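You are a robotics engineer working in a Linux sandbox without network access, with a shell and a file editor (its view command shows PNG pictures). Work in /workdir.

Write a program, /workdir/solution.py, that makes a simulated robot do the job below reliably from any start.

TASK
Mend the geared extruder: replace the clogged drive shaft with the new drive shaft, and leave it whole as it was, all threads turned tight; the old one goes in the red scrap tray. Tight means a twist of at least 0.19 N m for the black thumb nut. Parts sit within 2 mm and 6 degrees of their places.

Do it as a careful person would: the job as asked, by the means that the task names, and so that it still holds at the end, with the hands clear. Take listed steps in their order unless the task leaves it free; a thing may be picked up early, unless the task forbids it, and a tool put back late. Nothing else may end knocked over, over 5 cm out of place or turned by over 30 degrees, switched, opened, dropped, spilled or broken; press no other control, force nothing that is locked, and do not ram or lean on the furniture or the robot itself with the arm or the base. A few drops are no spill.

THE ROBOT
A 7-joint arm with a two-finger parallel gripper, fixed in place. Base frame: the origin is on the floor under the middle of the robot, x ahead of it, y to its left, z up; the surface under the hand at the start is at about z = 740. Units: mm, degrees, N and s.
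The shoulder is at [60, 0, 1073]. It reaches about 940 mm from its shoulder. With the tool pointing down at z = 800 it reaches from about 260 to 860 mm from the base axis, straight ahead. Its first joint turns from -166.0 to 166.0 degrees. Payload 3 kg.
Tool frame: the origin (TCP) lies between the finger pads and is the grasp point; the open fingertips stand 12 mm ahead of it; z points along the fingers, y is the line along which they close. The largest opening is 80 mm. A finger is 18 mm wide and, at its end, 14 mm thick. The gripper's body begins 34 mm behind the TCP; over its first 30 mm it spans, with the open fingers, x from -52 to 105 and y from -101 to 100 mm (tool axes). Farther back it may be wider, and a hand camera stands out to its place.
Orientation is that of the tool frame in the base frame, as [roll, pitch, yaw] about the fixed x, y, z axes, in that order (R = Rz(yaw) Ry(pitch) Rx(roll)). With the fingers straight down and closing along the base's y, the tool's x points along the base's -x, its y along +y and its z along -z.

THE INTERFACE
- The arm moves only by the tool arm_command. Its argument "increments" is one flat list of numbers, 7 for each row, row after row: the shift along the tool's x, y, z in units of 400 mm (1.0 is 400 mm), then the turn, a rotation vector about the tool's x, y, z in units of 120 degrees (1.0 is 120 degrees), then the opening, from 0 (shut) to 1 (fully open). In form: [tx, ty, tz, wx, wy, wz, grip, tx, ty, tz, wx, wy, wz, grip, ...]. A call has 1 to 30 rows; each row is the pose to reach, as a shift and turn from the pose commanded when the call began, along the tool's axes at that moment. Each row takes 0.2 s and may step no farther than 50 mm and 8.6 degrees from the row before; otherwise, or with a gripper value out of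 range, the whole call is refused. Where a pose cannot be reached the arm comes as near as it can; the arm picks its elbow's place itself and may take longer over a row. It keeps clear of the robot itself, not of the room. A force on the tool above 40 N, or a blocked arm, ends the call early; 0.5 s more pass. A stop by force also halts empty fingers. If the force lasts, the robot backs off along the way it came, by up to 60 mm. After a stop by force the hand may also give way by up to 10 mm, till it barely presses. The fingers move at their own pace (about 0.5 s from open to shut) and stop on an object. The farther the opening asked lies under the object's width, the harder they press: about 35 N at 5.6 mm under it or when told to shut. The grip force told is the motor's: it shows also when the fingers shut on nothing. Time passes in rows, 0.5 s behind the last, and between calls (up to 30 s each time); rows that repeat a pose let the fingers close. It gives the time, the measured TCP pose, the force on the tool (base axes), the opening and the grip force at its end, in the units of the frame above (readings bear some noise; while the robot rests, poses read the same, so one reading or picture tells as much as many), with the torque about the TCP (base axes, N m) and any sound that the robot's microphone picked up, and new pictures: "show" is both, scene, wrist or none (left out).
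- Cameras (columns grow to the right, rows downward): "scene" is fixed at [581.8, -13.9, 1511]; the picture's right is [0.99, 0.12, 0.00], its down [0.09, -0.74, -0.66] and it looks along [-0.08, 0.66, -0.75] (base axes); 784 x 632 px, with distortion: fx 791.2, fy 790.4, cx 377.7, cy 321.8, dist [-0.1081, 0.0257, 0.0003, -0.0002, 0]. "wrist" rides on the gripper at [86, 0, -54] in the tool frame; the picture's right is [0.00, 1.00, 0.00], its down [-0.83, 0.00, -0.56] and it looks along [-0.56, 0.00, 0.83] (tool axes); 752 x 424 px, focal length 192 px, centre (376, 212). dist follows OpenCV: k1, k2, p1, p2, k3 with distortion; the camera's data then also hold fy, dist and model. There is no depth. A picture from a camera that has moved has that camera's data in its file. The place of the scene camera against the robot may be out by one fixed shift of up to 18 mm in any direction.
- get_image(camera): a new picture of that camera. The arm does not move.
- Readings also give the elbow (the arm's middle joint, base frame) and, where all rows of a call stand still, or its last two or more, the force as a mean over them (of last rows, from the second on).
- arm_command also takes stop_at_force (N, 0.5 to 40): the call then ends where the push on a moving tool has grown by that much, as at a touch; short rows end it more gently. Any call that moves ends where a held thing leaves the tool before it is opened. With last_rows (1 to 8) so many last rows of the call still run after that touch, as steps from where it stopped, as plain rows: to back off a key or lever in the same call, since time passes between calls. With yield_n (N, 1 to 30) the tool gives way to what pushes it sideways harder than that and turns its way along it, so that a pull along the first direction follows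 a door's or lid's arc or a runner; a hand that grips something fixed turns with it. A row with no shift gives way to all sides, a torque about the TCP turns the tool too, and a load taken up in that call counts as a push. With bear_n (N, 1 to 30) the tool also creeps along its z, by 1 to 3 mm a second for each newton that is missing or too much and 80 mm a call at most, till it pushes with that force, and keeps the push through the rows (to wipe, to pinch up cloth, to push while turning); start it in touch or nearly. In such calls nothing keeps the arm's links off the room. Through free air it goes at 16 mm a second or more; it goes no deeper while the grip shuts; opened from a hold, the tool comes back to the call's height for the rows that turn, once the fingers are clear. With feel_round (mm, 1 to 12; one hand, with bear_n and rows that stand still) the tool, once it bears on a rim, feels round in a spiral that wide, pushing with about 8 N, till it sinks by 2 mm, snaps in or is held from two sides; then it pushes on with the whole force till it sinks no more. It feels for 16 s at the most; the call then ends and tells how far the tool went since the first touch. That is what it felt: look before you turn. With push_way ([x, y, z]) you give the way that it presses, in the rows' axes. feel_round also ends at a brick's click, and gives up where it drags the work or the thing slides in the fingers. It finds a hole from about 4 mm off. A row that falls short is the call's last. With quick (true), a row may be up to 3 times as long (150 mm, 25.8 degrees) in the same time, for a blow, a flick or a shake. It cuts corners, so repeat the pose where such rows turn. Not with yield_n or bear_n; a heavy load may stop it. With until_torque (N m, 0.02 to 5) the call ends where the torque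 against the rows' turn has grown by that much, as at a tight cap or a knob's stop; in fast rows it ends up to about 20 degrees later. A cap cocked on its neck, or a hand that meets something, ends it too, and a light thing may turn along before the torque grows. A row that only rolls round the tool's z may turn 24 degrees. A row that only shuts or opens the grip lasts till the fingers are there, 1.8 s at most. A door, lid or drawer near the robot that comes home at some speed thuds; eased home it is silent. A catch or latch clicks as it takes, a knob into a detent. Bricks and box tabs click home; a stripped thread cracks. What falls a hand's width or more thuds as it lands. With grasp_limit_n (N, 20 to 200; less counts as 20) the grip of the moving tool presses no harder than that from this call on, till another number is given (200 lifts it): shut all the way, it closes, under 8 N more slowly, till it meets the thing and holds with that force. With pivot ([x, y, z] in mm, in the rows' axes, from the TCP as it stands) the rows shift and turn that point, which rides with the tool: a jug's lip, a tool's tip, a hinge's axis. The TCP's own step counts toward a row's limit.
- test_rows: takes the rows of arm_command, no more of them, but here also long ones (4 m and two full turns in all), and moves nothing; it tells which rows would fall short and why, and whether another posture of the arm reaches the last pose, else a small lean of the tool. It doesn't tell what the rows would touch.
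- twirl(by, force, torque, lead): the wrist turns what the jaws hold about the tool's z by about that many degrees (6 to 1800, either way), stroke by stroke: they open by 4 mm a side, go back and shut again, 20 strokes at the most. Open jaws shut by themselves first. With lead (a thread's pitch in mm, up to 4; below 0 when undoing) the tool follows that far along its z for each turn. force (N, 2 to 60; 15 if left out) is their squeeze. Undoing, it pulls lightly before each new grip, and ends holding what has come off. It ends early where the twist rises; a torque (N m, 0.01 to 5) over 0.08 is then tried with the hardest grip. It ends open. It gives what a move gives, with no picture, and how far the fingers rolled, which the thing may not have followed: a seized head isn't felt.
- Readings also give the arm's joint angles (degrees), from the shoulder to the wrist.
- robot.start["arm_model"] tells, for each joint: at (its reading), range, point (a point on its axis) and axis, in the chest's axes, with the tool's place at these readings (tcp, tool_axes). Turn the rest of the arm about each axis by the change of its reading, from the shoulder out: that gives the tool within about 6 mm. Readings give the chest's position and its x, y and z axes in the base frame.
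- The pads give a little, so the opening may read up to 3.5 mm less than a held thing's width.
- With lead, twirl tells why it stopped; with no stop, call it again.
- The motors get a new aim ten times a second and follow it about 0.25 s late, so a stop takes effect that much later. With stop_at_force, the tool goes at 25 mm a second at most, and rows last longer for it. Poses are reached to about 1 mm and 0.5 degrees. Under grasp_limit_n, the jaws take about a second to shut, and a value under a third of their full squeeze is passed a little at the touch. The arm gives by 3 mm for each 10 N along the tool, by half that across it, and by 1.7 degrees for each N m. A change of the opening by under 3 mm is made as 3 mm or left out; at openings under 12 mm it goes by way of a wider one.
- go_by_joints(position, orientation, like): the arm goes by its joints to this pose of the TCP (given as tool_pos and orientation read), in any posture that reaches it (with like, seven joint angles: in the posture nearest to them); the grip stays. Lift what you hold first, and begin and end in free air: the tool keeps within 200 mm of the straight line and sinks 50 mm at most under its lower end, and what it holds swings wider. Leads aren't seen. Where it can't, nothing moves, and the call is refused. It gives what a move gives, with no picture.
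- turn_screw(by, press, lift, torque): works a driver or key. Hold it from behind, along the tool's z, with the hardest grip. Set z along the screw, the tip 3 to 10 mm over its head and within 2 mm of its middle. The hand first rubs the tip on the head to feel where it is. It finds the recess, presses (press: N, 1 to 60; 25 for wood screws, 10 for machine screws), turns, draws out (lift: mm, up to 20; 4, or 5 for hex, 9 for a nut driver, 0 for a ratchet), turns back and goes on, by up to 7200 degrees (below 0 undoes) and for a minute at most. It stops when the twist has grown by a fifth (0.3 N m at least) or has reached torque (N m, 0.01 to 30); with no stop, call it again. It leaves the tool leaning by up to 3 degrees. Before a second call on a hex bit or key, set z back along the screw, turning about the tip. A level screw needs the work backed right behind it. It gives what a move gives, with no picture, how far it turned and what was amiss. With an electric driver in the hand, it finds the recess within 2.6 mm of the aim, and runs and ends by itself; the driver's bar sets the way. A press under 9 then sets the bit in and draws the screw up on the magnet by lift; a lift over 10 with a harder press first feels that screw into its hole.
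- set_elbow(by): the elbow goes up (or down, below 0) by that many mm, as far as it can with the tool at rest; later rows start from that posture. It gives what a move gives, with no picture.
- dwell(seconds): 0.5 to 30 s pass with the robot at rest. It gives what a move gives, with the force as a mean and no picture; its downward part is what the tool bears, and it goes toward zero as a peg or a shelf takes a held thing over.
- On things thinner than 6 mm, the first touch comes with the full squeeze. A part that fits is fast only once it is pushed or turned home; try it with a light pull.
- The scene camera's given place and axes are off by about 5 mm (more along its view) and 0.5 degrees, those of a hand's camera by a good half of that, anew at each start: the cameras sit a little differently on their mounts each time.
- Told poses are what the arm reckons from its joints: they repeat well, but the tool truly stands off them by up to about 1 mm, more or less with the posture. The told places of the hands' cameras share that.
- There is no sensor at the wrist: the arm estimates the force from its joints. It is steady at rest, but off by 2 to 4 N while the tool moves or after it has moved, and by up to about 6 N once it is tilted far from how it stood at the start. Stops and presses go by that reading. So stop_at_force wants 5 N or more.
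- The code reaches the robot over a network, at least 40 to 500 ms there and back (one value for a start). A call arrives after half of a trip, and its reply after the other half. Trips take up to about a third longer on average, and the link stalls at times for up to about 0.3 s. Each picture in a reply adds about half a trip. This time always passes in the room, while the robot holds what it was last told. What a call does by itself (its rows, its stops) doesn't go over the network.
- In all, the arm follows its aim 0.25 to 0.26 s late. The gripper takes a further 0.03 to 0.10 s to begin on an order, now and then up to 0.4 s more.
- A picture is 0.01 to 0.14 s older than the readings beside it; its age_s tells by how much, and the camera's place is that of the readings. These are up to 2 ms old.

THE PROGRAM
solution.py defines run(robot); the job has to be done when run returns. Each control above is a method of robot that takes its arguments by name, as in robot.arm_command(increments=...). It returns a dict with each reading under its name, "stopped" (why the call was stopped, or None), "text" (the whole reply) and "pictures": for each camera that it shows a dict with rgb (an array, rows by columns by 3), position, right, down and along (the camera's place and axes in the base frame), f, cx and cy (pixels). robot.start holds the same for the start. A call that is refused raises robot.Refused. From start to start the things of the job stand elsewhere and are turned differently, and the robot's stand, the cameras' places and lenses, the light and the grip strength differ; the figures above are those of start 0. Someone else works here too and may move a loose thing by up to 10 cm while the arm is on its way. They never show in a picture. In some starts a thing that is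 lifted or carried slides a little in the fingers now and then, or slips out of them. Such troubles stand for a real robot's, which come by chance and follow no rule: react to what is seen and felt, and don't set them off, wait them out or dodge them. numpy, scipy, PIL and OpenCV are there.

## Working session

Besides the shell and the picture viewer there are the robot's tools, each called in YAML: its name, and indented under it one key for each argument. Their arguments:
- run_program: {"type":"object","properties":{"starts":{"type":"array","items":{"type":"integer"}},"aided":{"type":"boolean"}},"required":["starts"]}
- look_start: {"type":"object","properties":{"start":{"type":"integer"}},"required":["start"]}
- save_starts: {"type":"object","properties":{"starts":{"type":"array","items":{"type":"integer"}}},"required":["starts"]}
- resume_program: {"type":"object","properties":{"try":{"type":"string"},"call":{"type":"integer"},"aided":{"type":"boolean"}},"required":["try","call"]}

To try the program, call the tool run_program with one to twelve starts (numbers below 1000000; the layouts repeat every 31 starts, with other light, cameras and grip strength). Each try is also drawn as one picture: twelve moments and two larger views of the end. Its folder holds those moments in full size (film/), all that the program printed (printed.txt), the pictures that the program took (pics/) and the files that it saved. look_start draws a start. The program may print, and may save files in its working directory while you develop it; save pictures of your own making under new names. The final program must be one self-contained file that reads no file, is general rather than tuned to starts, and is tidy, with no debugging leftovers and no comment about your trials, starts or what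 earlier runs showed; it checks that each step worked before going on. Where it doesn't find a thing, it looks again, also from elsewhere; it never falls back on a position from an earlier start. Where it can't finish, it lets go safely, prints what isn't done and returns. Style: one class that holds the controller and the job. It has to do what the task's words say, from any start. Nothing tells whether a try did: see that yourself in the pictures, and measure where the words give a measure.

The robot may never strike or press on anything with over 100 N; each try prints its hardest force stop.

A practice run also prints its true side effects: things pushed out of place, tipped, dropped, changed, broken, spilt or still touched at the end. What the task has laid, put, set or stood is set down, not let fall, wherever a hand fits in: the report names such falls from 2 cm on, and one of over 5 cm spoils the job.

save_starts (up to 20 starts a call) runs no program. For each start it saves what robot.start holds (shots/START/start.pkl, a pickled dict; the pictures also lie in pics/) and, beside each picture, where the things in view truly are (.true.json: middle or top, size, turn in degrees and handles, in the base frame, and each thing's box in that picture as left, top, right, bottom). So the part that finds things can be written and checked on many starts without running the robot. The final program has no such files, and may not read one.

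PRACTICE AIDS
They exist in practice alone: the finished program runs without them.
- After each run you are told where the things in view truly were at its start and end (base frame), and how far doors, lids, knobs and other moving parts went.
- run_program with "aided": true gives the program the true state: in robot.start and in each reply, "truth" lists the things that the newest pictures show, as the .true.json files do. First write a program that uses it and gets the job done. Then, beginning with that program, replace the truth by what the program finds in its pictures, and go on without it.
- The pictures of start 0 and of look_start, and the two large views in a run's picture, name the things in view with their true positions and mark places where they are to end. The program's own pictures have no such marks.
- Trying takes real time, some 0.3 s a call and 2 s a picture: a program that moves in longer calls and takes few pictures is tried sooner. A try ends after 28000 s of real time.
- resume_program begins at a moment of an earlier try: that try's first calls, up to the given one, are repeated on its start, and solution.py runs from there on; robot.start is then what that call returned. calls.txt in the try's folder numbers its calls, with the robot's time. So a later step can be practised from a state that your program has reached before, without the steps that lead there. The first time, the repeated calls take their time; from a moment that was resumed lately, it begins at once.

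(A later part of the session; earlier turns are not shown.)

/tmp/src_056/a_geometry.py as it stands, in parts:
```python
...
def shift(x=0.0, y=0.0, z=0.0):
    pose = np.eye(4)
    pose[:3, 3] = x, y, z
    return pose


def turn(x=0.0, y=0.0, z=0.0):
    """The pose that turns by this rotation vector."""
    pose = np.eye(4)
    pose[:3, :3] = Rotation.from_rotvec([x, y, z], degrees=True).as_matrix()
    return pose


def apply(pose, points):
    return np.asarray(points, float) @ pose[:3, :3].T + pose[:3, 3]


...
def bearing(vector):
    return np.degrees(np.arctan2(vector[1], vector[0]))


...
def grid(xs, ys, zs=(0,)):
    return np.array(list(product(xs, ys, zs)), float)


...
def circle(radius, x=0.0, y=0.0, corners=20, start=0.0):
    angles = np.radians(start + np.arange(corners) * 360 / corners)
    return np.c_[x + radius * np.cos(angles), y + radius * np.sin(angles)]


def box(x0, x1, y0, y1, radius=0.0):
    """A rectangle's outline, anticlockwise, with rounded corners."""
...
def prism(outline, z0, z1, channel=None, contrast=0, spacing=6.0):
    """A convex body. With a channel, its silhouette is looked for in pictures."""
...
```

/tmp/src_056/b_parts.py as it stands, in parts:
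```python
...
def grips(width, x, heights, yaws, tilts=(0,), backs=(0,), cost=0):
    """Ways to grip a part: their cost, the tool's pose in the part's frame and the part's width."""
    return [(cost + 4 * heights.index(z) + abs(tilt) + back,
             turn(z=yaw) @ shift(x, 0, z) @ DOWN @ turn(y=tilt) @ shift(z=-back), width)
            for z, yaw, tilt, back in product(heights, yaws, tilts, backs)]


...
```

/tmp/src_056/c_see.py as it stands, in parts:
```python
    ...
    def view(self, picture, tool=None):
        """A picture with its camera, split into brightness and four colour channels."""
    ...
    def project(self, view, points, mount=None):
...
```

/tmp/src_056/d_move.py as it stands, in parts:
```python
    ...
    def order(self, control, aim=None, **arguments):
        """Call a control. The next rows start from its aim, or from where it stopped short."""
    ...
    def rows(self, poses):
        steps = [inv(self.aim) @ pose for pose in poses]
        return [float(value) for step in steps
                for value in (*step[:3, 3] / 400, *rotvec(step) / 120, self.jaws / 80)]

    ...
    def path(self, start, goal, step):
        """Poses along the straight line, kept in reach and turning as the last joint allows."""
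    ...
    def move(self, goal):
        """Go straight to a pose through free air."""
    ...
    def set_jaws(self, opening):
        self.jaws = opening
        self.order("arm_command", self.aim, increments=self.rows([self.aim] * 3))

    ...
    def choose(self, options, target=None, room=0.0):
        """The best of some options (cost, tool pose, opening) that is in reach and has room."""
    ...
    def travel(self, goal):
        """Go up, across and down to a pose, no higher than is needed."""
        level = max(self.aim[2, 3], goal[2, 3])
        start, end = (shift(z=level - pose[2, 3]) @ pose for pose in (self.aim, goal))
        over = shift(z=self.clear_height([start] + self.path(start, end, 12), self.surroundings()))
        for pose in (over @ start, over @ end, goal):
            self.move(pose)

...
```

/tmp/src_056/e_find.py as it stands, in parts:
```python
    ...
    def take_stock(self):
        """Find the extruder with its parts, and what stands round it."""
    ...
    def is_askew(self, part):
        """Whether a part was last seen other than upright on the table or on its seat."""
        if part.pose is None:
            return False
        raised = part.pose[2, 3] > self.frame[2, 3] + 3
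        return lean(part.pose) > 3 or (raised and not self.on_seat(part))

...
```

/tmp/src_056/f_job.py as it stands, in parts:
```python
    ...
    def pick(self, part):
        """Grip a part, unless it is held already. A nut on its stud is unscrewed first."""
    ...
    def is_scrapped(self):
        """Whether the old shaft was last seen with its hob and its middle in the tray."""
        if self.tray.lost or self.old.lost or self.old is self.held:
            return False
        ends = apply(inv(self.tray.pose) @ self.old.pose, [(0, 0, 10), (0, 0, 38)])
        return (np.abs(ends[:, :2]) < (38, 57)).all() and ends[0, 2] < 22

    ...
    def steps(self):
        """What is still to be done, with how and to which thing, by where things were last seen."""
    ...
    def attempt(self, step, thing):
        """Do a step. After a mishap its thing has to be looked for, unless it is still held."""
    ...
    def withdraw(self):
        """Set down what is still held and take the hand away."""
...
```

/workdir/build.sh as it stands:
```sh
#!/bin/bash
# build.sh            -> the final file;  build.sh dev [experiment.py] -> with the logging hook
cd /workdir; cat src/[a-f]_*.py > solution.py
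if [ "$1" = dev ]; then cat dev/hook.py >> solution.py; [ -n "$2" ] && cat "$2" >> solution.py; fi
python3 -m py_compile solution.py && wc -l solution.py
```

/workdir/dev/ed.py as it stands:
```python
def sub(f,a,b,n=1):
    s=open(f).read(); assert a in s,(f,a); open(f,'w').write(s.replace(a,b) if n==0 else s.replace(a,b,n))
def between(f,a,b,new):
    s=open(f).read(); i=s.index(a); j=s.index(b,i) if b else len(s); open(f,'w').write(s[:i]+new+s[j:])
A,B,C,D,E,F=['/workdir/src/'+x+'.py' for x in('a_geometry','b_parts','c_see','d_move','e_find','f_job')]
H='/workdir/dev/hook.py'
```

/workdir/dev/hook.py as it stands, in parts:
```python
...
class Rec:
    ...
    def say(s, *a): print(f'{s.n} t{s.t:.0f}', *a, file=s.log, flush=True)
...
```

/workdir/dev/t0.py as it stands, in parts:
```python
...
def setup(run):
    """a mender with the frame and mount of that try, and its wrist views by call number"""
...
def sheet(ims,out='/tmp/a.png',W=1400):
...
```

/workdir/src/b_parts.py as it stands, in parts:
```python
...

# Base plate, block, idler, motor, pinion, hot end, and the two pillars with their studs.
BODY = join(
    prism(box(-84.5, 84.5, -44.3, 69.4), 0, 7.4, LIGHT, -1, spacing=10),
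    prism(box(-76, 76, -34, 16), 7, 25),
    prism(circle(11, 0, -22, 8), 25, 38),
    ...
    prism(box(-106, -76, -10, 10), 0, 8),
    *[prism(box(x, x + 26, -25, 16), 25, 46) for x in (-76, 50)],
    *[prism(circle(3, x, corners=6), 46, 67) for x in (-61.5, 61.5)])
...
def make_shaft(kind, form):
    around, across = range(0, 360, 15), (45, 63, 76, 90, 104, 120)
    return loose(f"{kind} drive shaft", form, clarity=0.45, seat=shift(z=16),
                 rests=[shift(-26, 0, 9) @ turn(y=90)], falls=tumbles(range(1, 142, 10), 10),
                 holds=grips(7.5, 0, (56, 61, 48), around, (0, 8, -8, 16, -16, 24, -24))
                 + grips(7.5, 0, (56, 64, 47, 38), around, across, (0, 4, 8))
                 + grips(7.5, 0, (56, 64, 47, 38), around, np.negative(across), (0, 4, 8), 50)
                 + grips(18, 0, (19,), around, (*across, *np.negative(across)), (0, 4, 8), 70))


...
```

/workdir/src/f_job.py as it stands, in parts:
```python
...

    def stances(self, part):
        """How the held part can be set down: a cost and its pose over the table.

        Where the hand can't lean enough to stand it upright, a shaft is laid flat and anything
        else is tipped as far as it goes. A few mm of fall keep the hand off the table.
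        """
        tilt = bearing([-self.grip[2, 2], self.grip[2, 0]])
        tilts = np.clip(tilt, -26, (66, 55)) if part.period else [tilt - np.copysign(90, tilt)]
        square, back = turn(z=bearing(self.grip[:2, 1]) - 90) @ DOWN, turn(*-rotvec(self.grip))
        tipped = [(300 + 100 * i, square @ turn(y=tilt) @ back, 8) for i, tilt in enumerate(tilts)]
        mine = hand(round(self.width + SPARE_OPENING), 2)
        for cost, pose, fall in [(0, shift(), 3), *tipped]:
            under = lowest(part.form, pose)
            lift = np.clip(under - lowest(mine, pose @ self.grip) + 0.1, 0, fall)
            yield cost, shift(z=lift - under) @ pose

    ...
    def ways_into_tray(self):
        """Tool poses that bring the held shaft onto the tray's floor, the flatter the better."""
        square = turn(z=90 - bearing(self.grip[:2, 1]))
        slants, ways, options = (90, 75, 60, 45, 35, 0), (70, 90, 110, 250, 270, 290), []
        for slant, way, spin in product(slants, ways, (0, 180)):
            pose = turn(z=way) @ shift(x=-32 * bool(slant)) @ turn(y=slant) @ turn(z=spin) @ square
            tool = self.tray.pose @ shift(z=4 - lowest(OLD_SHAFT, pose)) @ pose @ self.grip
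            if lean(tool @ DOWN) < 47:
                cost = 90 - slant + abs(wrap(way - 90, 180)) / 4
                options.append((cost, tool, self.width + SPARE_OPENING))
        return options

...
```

```bash
cd /workdir; for d in runs/0{37,4[0-9],5[0-8]}_start*; do if [ -f $d/printed.txt ]; then n=$(grep -c "slipped out" $d/printed.txt); dr=$(grep -c -i "DROPS\|def force_fall\|forced" $d/solution.py); [ $n -gt 0 ] && echo "$d forced=$dr $(grep 'slipped out' $d/printed.txt | sed 's/Mishap: the //; s/ slipped.*//' | tr '\n' ',') | $(grep -c mended $d/printed.txt)"; fi; done; ls -d runs/0{37,5[0-8]}_start* | wc -l
```

```text
runs/037_start44 forced=0 Trying again: the right thumb nut,Trying again: the bearing cover, | 0
runs/037_start61 forced=0 Trying again: the new drive shaft, | 0
runs/041_start44 forced=0 right thumb nut,left thumb nut, | 1
runs/041_start61 forced=0 big gear, | 1
runs/042_start34 forced=2 clogged drive shaft,clogged drive shaft, | 1
runs/042_start35 forced=2 clogged drive shaft, | 0
runs/042_start37 forced=2 clogged drive shaft, | 0
runs/042_start38 forced=2 clogged drive shaft,clogged drive shaft, | 0
runs/042_start39 forced=2 clogged drive shaft, | 0
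runs/042_start41 forced=2 clogged drive shaft, | 0
runs/043_start34 forced=2 new drive shaft,new drive shaft, | 1
runs/043_start35 forced=2 new drive shaft, | 0
runs/043_start38 forced=2 new drive shaft,new drive shaft, | 1
runs/043_start40 forced=2 bearing cover,clogged drive shaft,new drive shaft, | 0
runs/045_start34 forced=2 new drive shaft,right thumb nut, | 1
runs/045_start35 forced=2 new drive shaft, | 1
runs/045_start36 forced=2 new drive shaft, | 0
runs/046_start35 forced=2 right thumb nut,left thumb nut,bearing cover, | 0
runs/046_start36 forced=2 right thumb nut,left thumb nut,bearing cover, | 0
runs/046_start37 forced=2 right thumb nut,left thumb nut,bearing cover,bearing cover, | 0
runs/046_start39 forced=2 left thumb nut,bearing cover, | 0
runs/047_start35 forced=2 right thumb nut,left thumb nut,bearing cover,right thumb nut, | 0
runs/047_start36 forced=2 right thumb nut,left thumb nut,bearing cover, | 0
runs/047_start37 forced=2 right thumb nut,left thumb nut,bearing cover,bearing cover,new drive shaft, | 1
runs/047_start39 forced=2 left thumb nut,bearing cover, | 0
runs/048_start35 forced=2 right thumb nut,left thumb nut,bearing cover, | 0
runs/048_start36 forced=2 right thumb nut,left thumb nut,bearing cover,left thumb nut, | 1
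runs/048_start39 forced=2 left thumb nut,bearing cover,bearing cover,right thumb nut, | 1
runs/049_start35 forced=2 right thumb nut,left thumb nut,bearing cover, | 1
runs/049_start40 forced=2 big gear,big gear,big gear, | 0
runs/049_start41 forced=2 big gear,right thumb nut,left thumb nut, | 1
runs/049_start42 forced=2 big gear,big gear,left thumb nut, | 1
runs/050_start62 forced=0 big gear, | 1
runs/050_start69 forced=0 left thumb nut,clogged drive shaft,clogged drive shaft, | 1
runs/051_start71 forced=0 bearing cover, | 1
runs/052_start76 forced=0 left thumb nut, | 1
runs/052_start78 forced=0 left thumb nut, | 1
runs/053_start85 forced=0 left thumb nut, | 1
runs/056_start1012 forced=0 right thumb nut,clogged drive shaft, | 1
runs/057_start1018 forced=0 left thumb nut,clogged drive shaft, | 0
56
```

```bash
cd /workdir; for r in 037_start44 037_start61 041_start44 041_start61 050_start62 050_start69 051_start71 052_start76 052_start78 053_start85; do echo "== $r"; grep -B3 "slipped out" runs/$r/log.txt | grep -v SAY | grep -v "^--" | sed 's/ arm_c//; s/  */ /g; s/F \[[^]]*\]//' | cut -c1-110; done; echo; dev/lg 050_start69 170 | grep -A14 "clogged.*slipped" | head -50
```

```text
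== 037_start44
36 t265 pick>set_jaws [62. -0.1 80. ] q7 -193.7  op 26.4 
37 t267 move>follow [61.9 -0.4 89.7] q7 -194.0  op 26.4 
38 t272 move>follow [ 75.7 -68.7 90.1] q7 -47.8  op 0.0 stopped in row 23: the held thing left the tool; the c
399 t1082 pick>set_jaws [35.2 0.2 58.8] q7 96.7  op 31.6 
400 t1089 move>follow [ 34.6 0.1 114.4] q7 95.5  op 31.6 
401 t1091 move>follow [ 80.1 -116.5 113.6] q7 66.7  op 0.0 stopped in row 6: the held thing left the tool; the
== 037_start61
147 t650 lower>follow [ 0.5 -0.4 72. ] q7 -0.9  op 21.6 
148 t651 pick>set_jaws [ 0.5 -0.4 72. ] q7 -0.9  op 6.7 
149 t653 move>follow [ 0.3 -0.2 112.3] q7 -1.9  op 0.0 stopped in row 3: the held thing left the tool; the com
== 041_start44
37 t254 pick>set_jaws [62.8 -0.6 79.5] q7 -188.4  op 25.8 
38 t255 move>follow [62.7 -0.4 89.8] q7 -188.7  op 25.8 
39 t260 move>follow [ 73.8 -59.4 89.2] q7 -63.5  op 0.0 stopped in row 19: the held thing left the tool; the c
80 t525 move>follow [-61.5 -0.5 91.8] q7 -192.2  op 26.4 
81 t530 move>follow [-74.8 -59.9 91.6] q7 -42.1  op 26.4 
82 t531 move>follow [-75.4 -67.3 91.4] q7 -24.6  op 0.0 stopped in row 3: the held thing left the tool; the co
== 041_start61
236 t1058 lower>follow [ 120.3 -104.9 25.1] q7 13.3  op 35.8 
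237 t1060 pick>set_jaws [ 120.3 -104.9 25.2] q7 13.3  op 20.4 
238 t1061 move>follow [ 119.7 -104.9 121.4] q7 11.1  op 0.0 stopped in row 5: the held thing left the tool; th
== 050_start62
242 t1094 pick>set_jaws [ -0.2 -209.8 25.1] q7 14.0  op 21.0 
243 t1096 move>follow [ -0.8 -209.9 121.1] q7 10.3  op 21.0 
244 t1098 move>follow [ -0.9 -85.7 120.6] q7 9.8  op 0.0 stopped in row 6: the held thing left the tool; the c
== 050_start69
56 t454 pick>set_jaws [-61.8 -0.2 81.4] q7 -191.7  op 26.2 
57 t456 move>follow [-61.9 -0.4 91.4] q7 -191.7  op 26.2 
58 t461 move>follow [-121.1 -79.4 91.9] q7 -34.4  op 0.0 stopped in row 23: the held thing left the tool; the 
86 t519 pick>set_jaws [-0.3 -0.1 71.5] q7 14.4  op 6.7 
87 t519 test_rows every row is in reach
88 t521 move>follow [ 0. -0.2 136.1] q7 14.0  op 0.0 stopped in row 4: the held thing left the tool; the comma
102 t558 test_rows every row is in reach
103 t560 move>follow [ -0.7 0.1 137.8] q7 13.2  op 6.3 
104 t563 move>follow [190.3 13.4 137.7] q7 -17.0  op 0.0 stopped in row 9: the held thing left the tool; the c
== 051_start71
127 t565 lower>follow [ 36.8 -135. 12.5] q7 92.9  op 46.2 
128 t566 pick>set_jaws [ 36.7 -135.1 12.4] q7 92.9  op 31.5 
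129 t568 move>follow [ 36.4 -135.7 113.9] q7 89.2  op 0.0 stopped in row 6: the held thing left the tool; the 
== 052_start76
56 t434 pick>set_jaws [-61.9 0.7 84.5] q7 -191.9  op 26.4 
57 t436 move>follow [-62. 0.6 89.2] q7 -192.0  op 26.4 
58 t441 move>follow [-147.7 -92.2 89.5] q7 -33.3  op 0.0 stopped in row 23: the held thing left the tool; the 
== 052_start78
74 t465 pick>set_jaws [-61.3 0.8 80.2] q7 -191.5  op 26.2 
75 t467 move>follow [-61.5 0.8 90. ] q7 -191.7  op 26.2 
76 t471 move>follow [-102.5 -55.4 90. ] q7 -81.0  op 0.0 stopped in row 16: the held thing left the tool; the 
== 053_start85
144 t650 lower>follow [-140.3 -103.8 13.9] q7 19.7  op 40.6 
145 t651 pick>set_jaws [-140.3 -103.8 14. ] q7 19.7  op 25.7 
146 t653 move>follow [-139.5 -104.1 90.2] q7 18.5  op 0.0 stopped in row 5: the held thing left the tool; the 

88 t521 SAY Mishap: the clogged shaft slipped out of the fingers.
88 t521 STEP seek clogged shaft
95 t534 SPOT clogged shaft [0.26, 0.25, 0.19, 0.17, 0.23, 0.4, 0.16, 0.16, 0.48] [ 0.2 0.2 16. ] yaw 1.5 lean 0.0 err [ 0.8 -0. 0.5] true yaw -22 tilt 0
95 t534 STEP scrap clogged shaft
98 t551 CONFIRM clogged shaft [0.49, 0.49] [-0.1 0.3 16. ] yaw 1.4 lean 0.0 err [0.6 0.1 0.5] true yaw -22 tilt 0
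100 t557 low [-1.1 0. 72.1] q7 13.6 F [-0.3, 1.5, 0.6] op 21.2 
102 t558 test_rows every row is in reach
104 t563 SAY Mishap: the clogged shaft slipped out of the fingers.
104 t563 STEP seek clogged shaft
111 t577 SPOT clogged shaft [0.47, 0.22, 0.21, 0.18, 0.14, 0.15, 0.15, 0.15, 0.15] [159.5 -3.1 9.6] yaw 99.6 lean 91.4 err [ 1.2 0. -0.3] true yaw 1 tilt 90
111 t577 STEP scrap clogged shaft
114 t590 CONFIRM clogged shaft [0.61, 0.58] [159.3 -3. 8.4] yaw 137.3 lean 90.2 err [ 0.5 0.1 -0.7] true yaw 1 tilt 90
116 t596 low [160.7 -60.8 14.9] q7 -9.8 F [-0.9, 0.3, 0.6] op 21.0 
120 t600 CONFIRM scrap tray [0.02, 0.54, 0.52, 0.54] [214.1 23.4 0. ] yaw 4.7 lean 0.0 err [-0.2 8. 13. ] true yaw 5 tilt 0
121 t602 SAY Mishap: the arm fell short of a pose.
121 t602 STEP scrap clogged shaft
125 t610 CONFIRM scrap tray [0.4, 0.56, 0.66, 0.66] [215.3 14.7 0. ] yaw 4.5 lean 0.0 err [ 1. -0.7 13. ] true yaw 5 tilt 0
127 t612 GRIP clogged shaft [0.48] moved [-0. -0. 0.] [ 0. -0. 0.] err [0.7 0.2 0.1] true yaw 167 tilt 60
129 t617 low [219. 30.5 40.4] q7 -173.2 F [-0.6, -0.2, 1.9] op 5.9 TOUCH 
138 t634 SPOT clogged shaft [0.46, 0.26, 0.26, 0.17, 0.3, 0.16, 0.33, 0.23, 0.14] [228.1 -18. 14.2] yaw -169.7 lean 91.4 err [-0.3 0.1 0.4] true yaw -13 tilt 90
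138 t634 STEP fit_shaft new shaft
141 t647 CONFIRM new shaft [0.47, 0.45] [ 32.5 -147.1 0. ] yaw -10.1 lean 0.0 err [ 0.1 0.6 -0.5] true yaw 177 tilt 0
```

```bash
cd /workdir/dev; cat > t40.py <<'E'
from t0 import *
from PIL import Image
m,V=setup('058_start1018')
v0=next(iter(V.values())); rel=inv(v0.tool)@v0.told
def load(n,run='057_start1018',op=60):
    j=json.load(open(f'/workdir/runs/{run}/pics/{n:03d}_wrist.json')); j['rgb']=np.array(Image.open(f'/workdir/runs/{run}/pics/{n:03d}_wrist.png').convert('RGB'))
    m.opening=op; v=m.view(j,np.eye(4)); return m.view(j,v.told@inv(rel))
def wire(m,v,segs,scale=5,box=((-80,-40,10),(80,65,70))):
    C=m.project(v,apply(m.frame,grid(*zip(*box)))); lo=np.maximum(C.min(0).astype(int),0); hi=np.minimum(C.max(0).astype(int),v.size)
    im=cv2.resize((255*(v.rgb[lo[1]:hi[1],lo[0]:hi[0]].clip(0,255)/255)**.8).astype('u1'),None,fx=scale,fy=scale,interpolation=cv2.INTER_CUBIC)
    for pts,col in segs:
        P=(m.project(v,apply(m.frame,pts))-lo+.5)*scale-.5
        cv2.polylines(im,[np.rint(P).astype(np.int32)],False,col,1,cv2.LINE_AA)
    return im
def rect(x0,x1,y0,y1,z): return [(x0,y0,z),(x1,y0,z),(x1,y1,z),(x0,y1,z),(x0,y0,z)]
def circ(r,x,y,z): c=circle(r,x,y,24); return np.c_[np.vstack([c,c[:1]]),np.full(25,z)]
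if __name__=='__main__':
    print(m.frame[:3,3],bearing(m.frame[:2,0]),m.mount)
    Y,C,M=(255,255,0),(0,255,255),(255,0,255)
    segs=[(rect(-76,76,-34,16,25),Y),(rect(50,76,-25,16,46),C),(rect(-76,-50,-25,16,46),C),(rect(-21,21,19,61,55),C),(circ(11,0,-22,38),C),
          ([(12,0,35),(50,0,35)],M),([(-12,0,35),(-50,0,35)],M)]
    sheet([wire(m,load(n),segs,4) for n in (130,132,134,145)],'/workdir/pics/a.png',1700)
E
python3 t40.py
```

```text
[  0.2  739.83 740.2 ] 0.0 [-1.16  2.45 -4.52 -0.17  0.3   0.09]
```

View /workdir/pics/a.png

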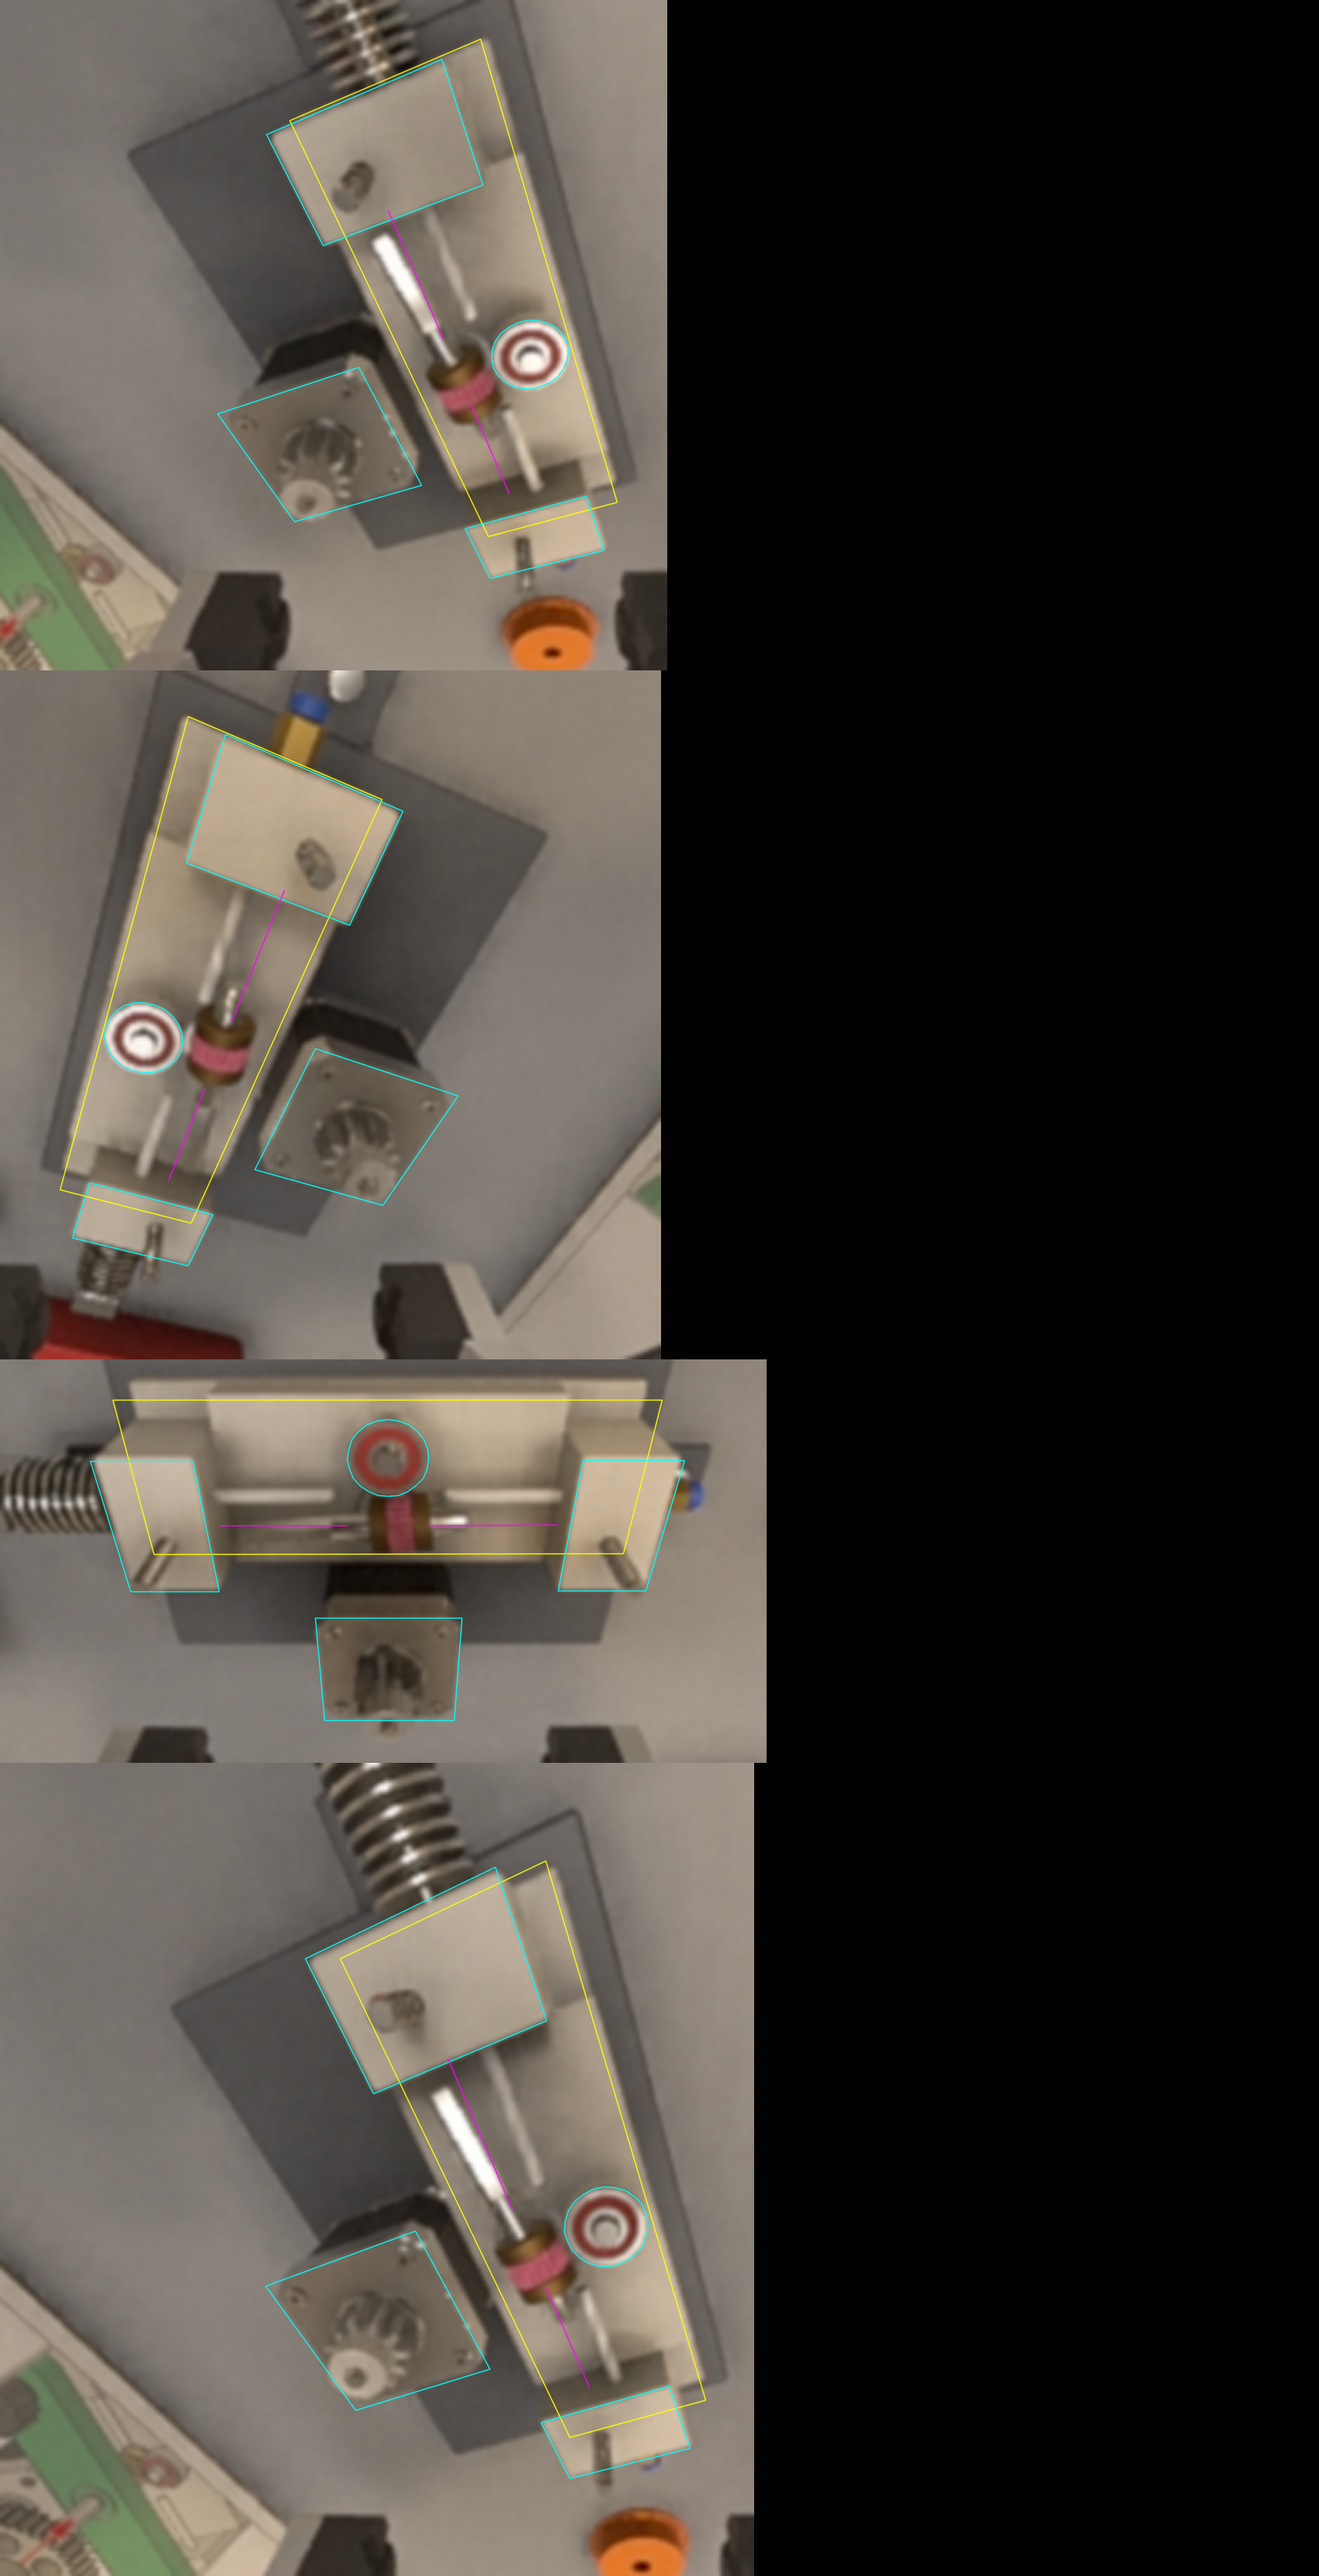

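```bash
cd /workdir/dev; cat > t41.py <<'E'
from t40 import *
Y,C,M=(255,255,0),(0,255,255),(255,0,255)
segs=[(rect(-50,50,-34,18,25),Y),(rect(17,50,-12,-8,35),M),(rect(-17,-50,-12,-8,35),M)]
sheet([wire(m,load(n),segs,4,((-55,-36,25),(55,22,40))) for n in (130,132,134,145)],'/workdir/pics/a.png',1500)
E
python3 t41.py
```

```text
(no output)
```

View /workdir/pics/a.png

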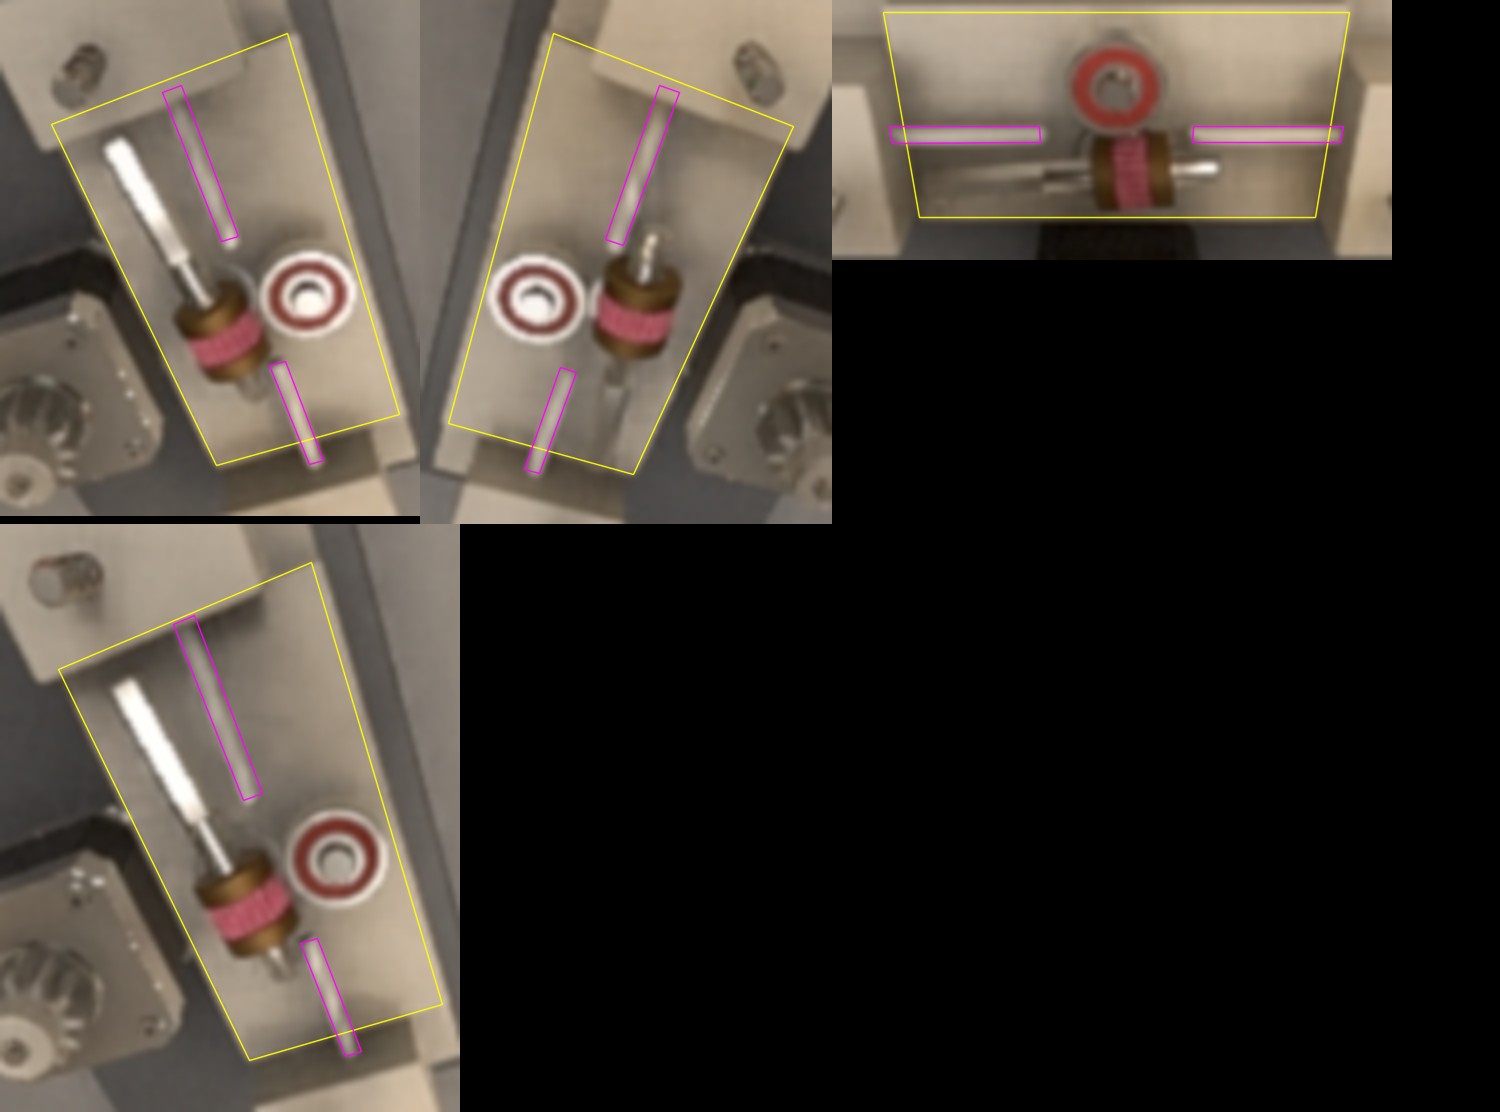

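```bash
cd /workdir/dev; python3 - <<'E'
from ed import *
sub(B,'''# Base plate, block, idler, motor, pinion, hot end, and the two pillars with their studs.''',
'''# Base plate, block, idler, motor, pinion, hot end, inlet, guide tubes, pillars and studs.''')
sub(B,'prism(box(-76, 76, -34, 16), 7, 25)','prism(box(-76, 76, -34, 18), 7, 25)')
sub(B,'''    *[prism(box(x, x + 26, -25, 16), 25, 46)''','''    *[prism(box(x, x + 33, -12, -8), 33, 37) for x in (-50, 17)],
    *[prism(box(x, x + 26, -25, 16), 25, 46)''')
sub(B,'''    around, across = range(0, 360, 15), (45, 63, 76, 90, 104, 120)
''','''    around, across = range(0, 360, 15), (45, 63, 76, 90, 104, 120)
    by_hob_ends = [(cost, pose @ turn(z=roll), width) for roll in (90, -90)
                   for cost, pose, width in grips(18, 0, (19,), around, (90,), (15.5,), 60)]
''')
sub(B,'''(*across, *np.negative(across)), (0, 4, 8), 70))''','''(*across, *np.negative(across)), (0, 4, 8), 70)
                 + by_hob_ends)''')
sub(F,'''        tilt = bearing([-self.grip[2, 2], self.grip[2, 0]])
        tilts = np.clip(tilt, -26, (66, 55)) if part.period else [tilt - np.copysign(90, tilt)]
''','''        tilt = 90 if self.holds_ends() else bearing([-self.grip[2, 2], self.grip[2, 0]])
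        tilts = np.clip(tilt, -26, (66, 55)) if part.period else [tilt - np.copysign(90, tilt)]
''')
sub(F,'''    def stances(self, part):''','''    def holds_ends(self):
        """Whether the fingers close along the held part's axis."""
        return abs(self.grip[2, 1]) > 0.7

    def stances(self, part):''')
sub(F,'''square = turn(z=90 - bearing(self.grip[:2, 1]))''','''square = turn(z=90 - bearing(self.grip[:2, 0 if self.holds_ends() else 1]))''')
E
cat > cavity.py <<'E'


# ---- development only: lets the old shaft fall over the cavity again and again
def EXPERIMENT(m, r):
    m.take_stock(); t0 = time.process_time()
    while m.steps()[0][0] != 'scrap': m.attempt(*m.steps()[0][1:])
    rng = np.random.default_rng(int(abs(r.start['pictures']['scene']['position'][0]) * 1000) % 99991 + SEED)
    shaft = m.old; out = []
    def recover(last):
        shaft.mishaps = 0
        for _ in range(30):
            lost = [t for t in m.things if t.lost and t is not m.card]
            if lost: m.attempt(m.seek, lost[0]); continue
            if m.crowding: m.attempt(m.park, m.crowding[0]); continue
            if last:
                if m.is_scrapped(): return
                m.attempt(m.scrap, shaft)
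            elif m.held or m.is_askew(shaft): m.attempt(m.park, shaft)
            else: return
        raise RuntimeError('no end')
    for k in range(FALLS):
        try:
            m.pick(shaft)
            pose = m.frame @ shift(*rng.normal(0, 0.7, 2), rng.uniform(60, 85))
            goal, _ = m.choose([(0, pose @ turn(z=y) @ m.grip, 22) for y in range(0, 360, 15)])
            m.travel(goal)
            far = rng.choice([0, 0, 0, 10, 25, 45, 70]); way = np.radians(rng.uniform(-30, 15))
            if far: m.move(shift(z=frame_z(m, 82)) @ m.aim)
            poses = m.path(m.aim, shift(*m.frame[:3, :2] @ [np.cos(way), np.sin(way)] * (far + 40 * bool(far))) @ m.aim, 25)
            poses += poses[-1:] * 3; rows = np.reshape(m.rows(poses), (-1, 7)); rows[int(far / 25):, 6] = 14 / 80
            r.say('DROP', k, far); m.held = None
            m.order('arm_command', poses[-1], increments=rows.ravel().tolist()); m.set_jaws(20); shaft.lost = True
            m.attempt(m.seek, shaft)
            L = inv(m.frame) @ shaft.pose; n = r.n
            note = f'FALL {k} far {far} call {n} tip {L[:3, 3].round()} axis {L[:3, 2].round(2)}'
            import builtins; keep = globals()['print']; globals()['print'] = lambda *a: r.say('SAY', *a)
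            try: recover(k == FALLS - 1 or time.process_time() - t0 > 900)
            except (RuntimeError, InterruptedError) as e: keep(note, 'FAILED', e); break
            finally: globals()['print'] = keep
            print(note, 'ok, mishaps', shaft.mishaps)
            if m.is_scrapped(): break
        except (RuntimeError, InterruptedError) as e:
            print('setup', k, e); shaft.lost = not m.held
            try: recover(False)
            except (RuntimeError, InterruptedError) as e: print('FAILED in setup', e); break
    m.withdraw()
def frame_z(m, z): return z - (inv(m.frame) @ m.old.pose)[2, 3]
FALLS, SEED = 5, 0
E
cd ..; ./build.sh dev dev/cavity.py
```

```text
1467 solution.py
```

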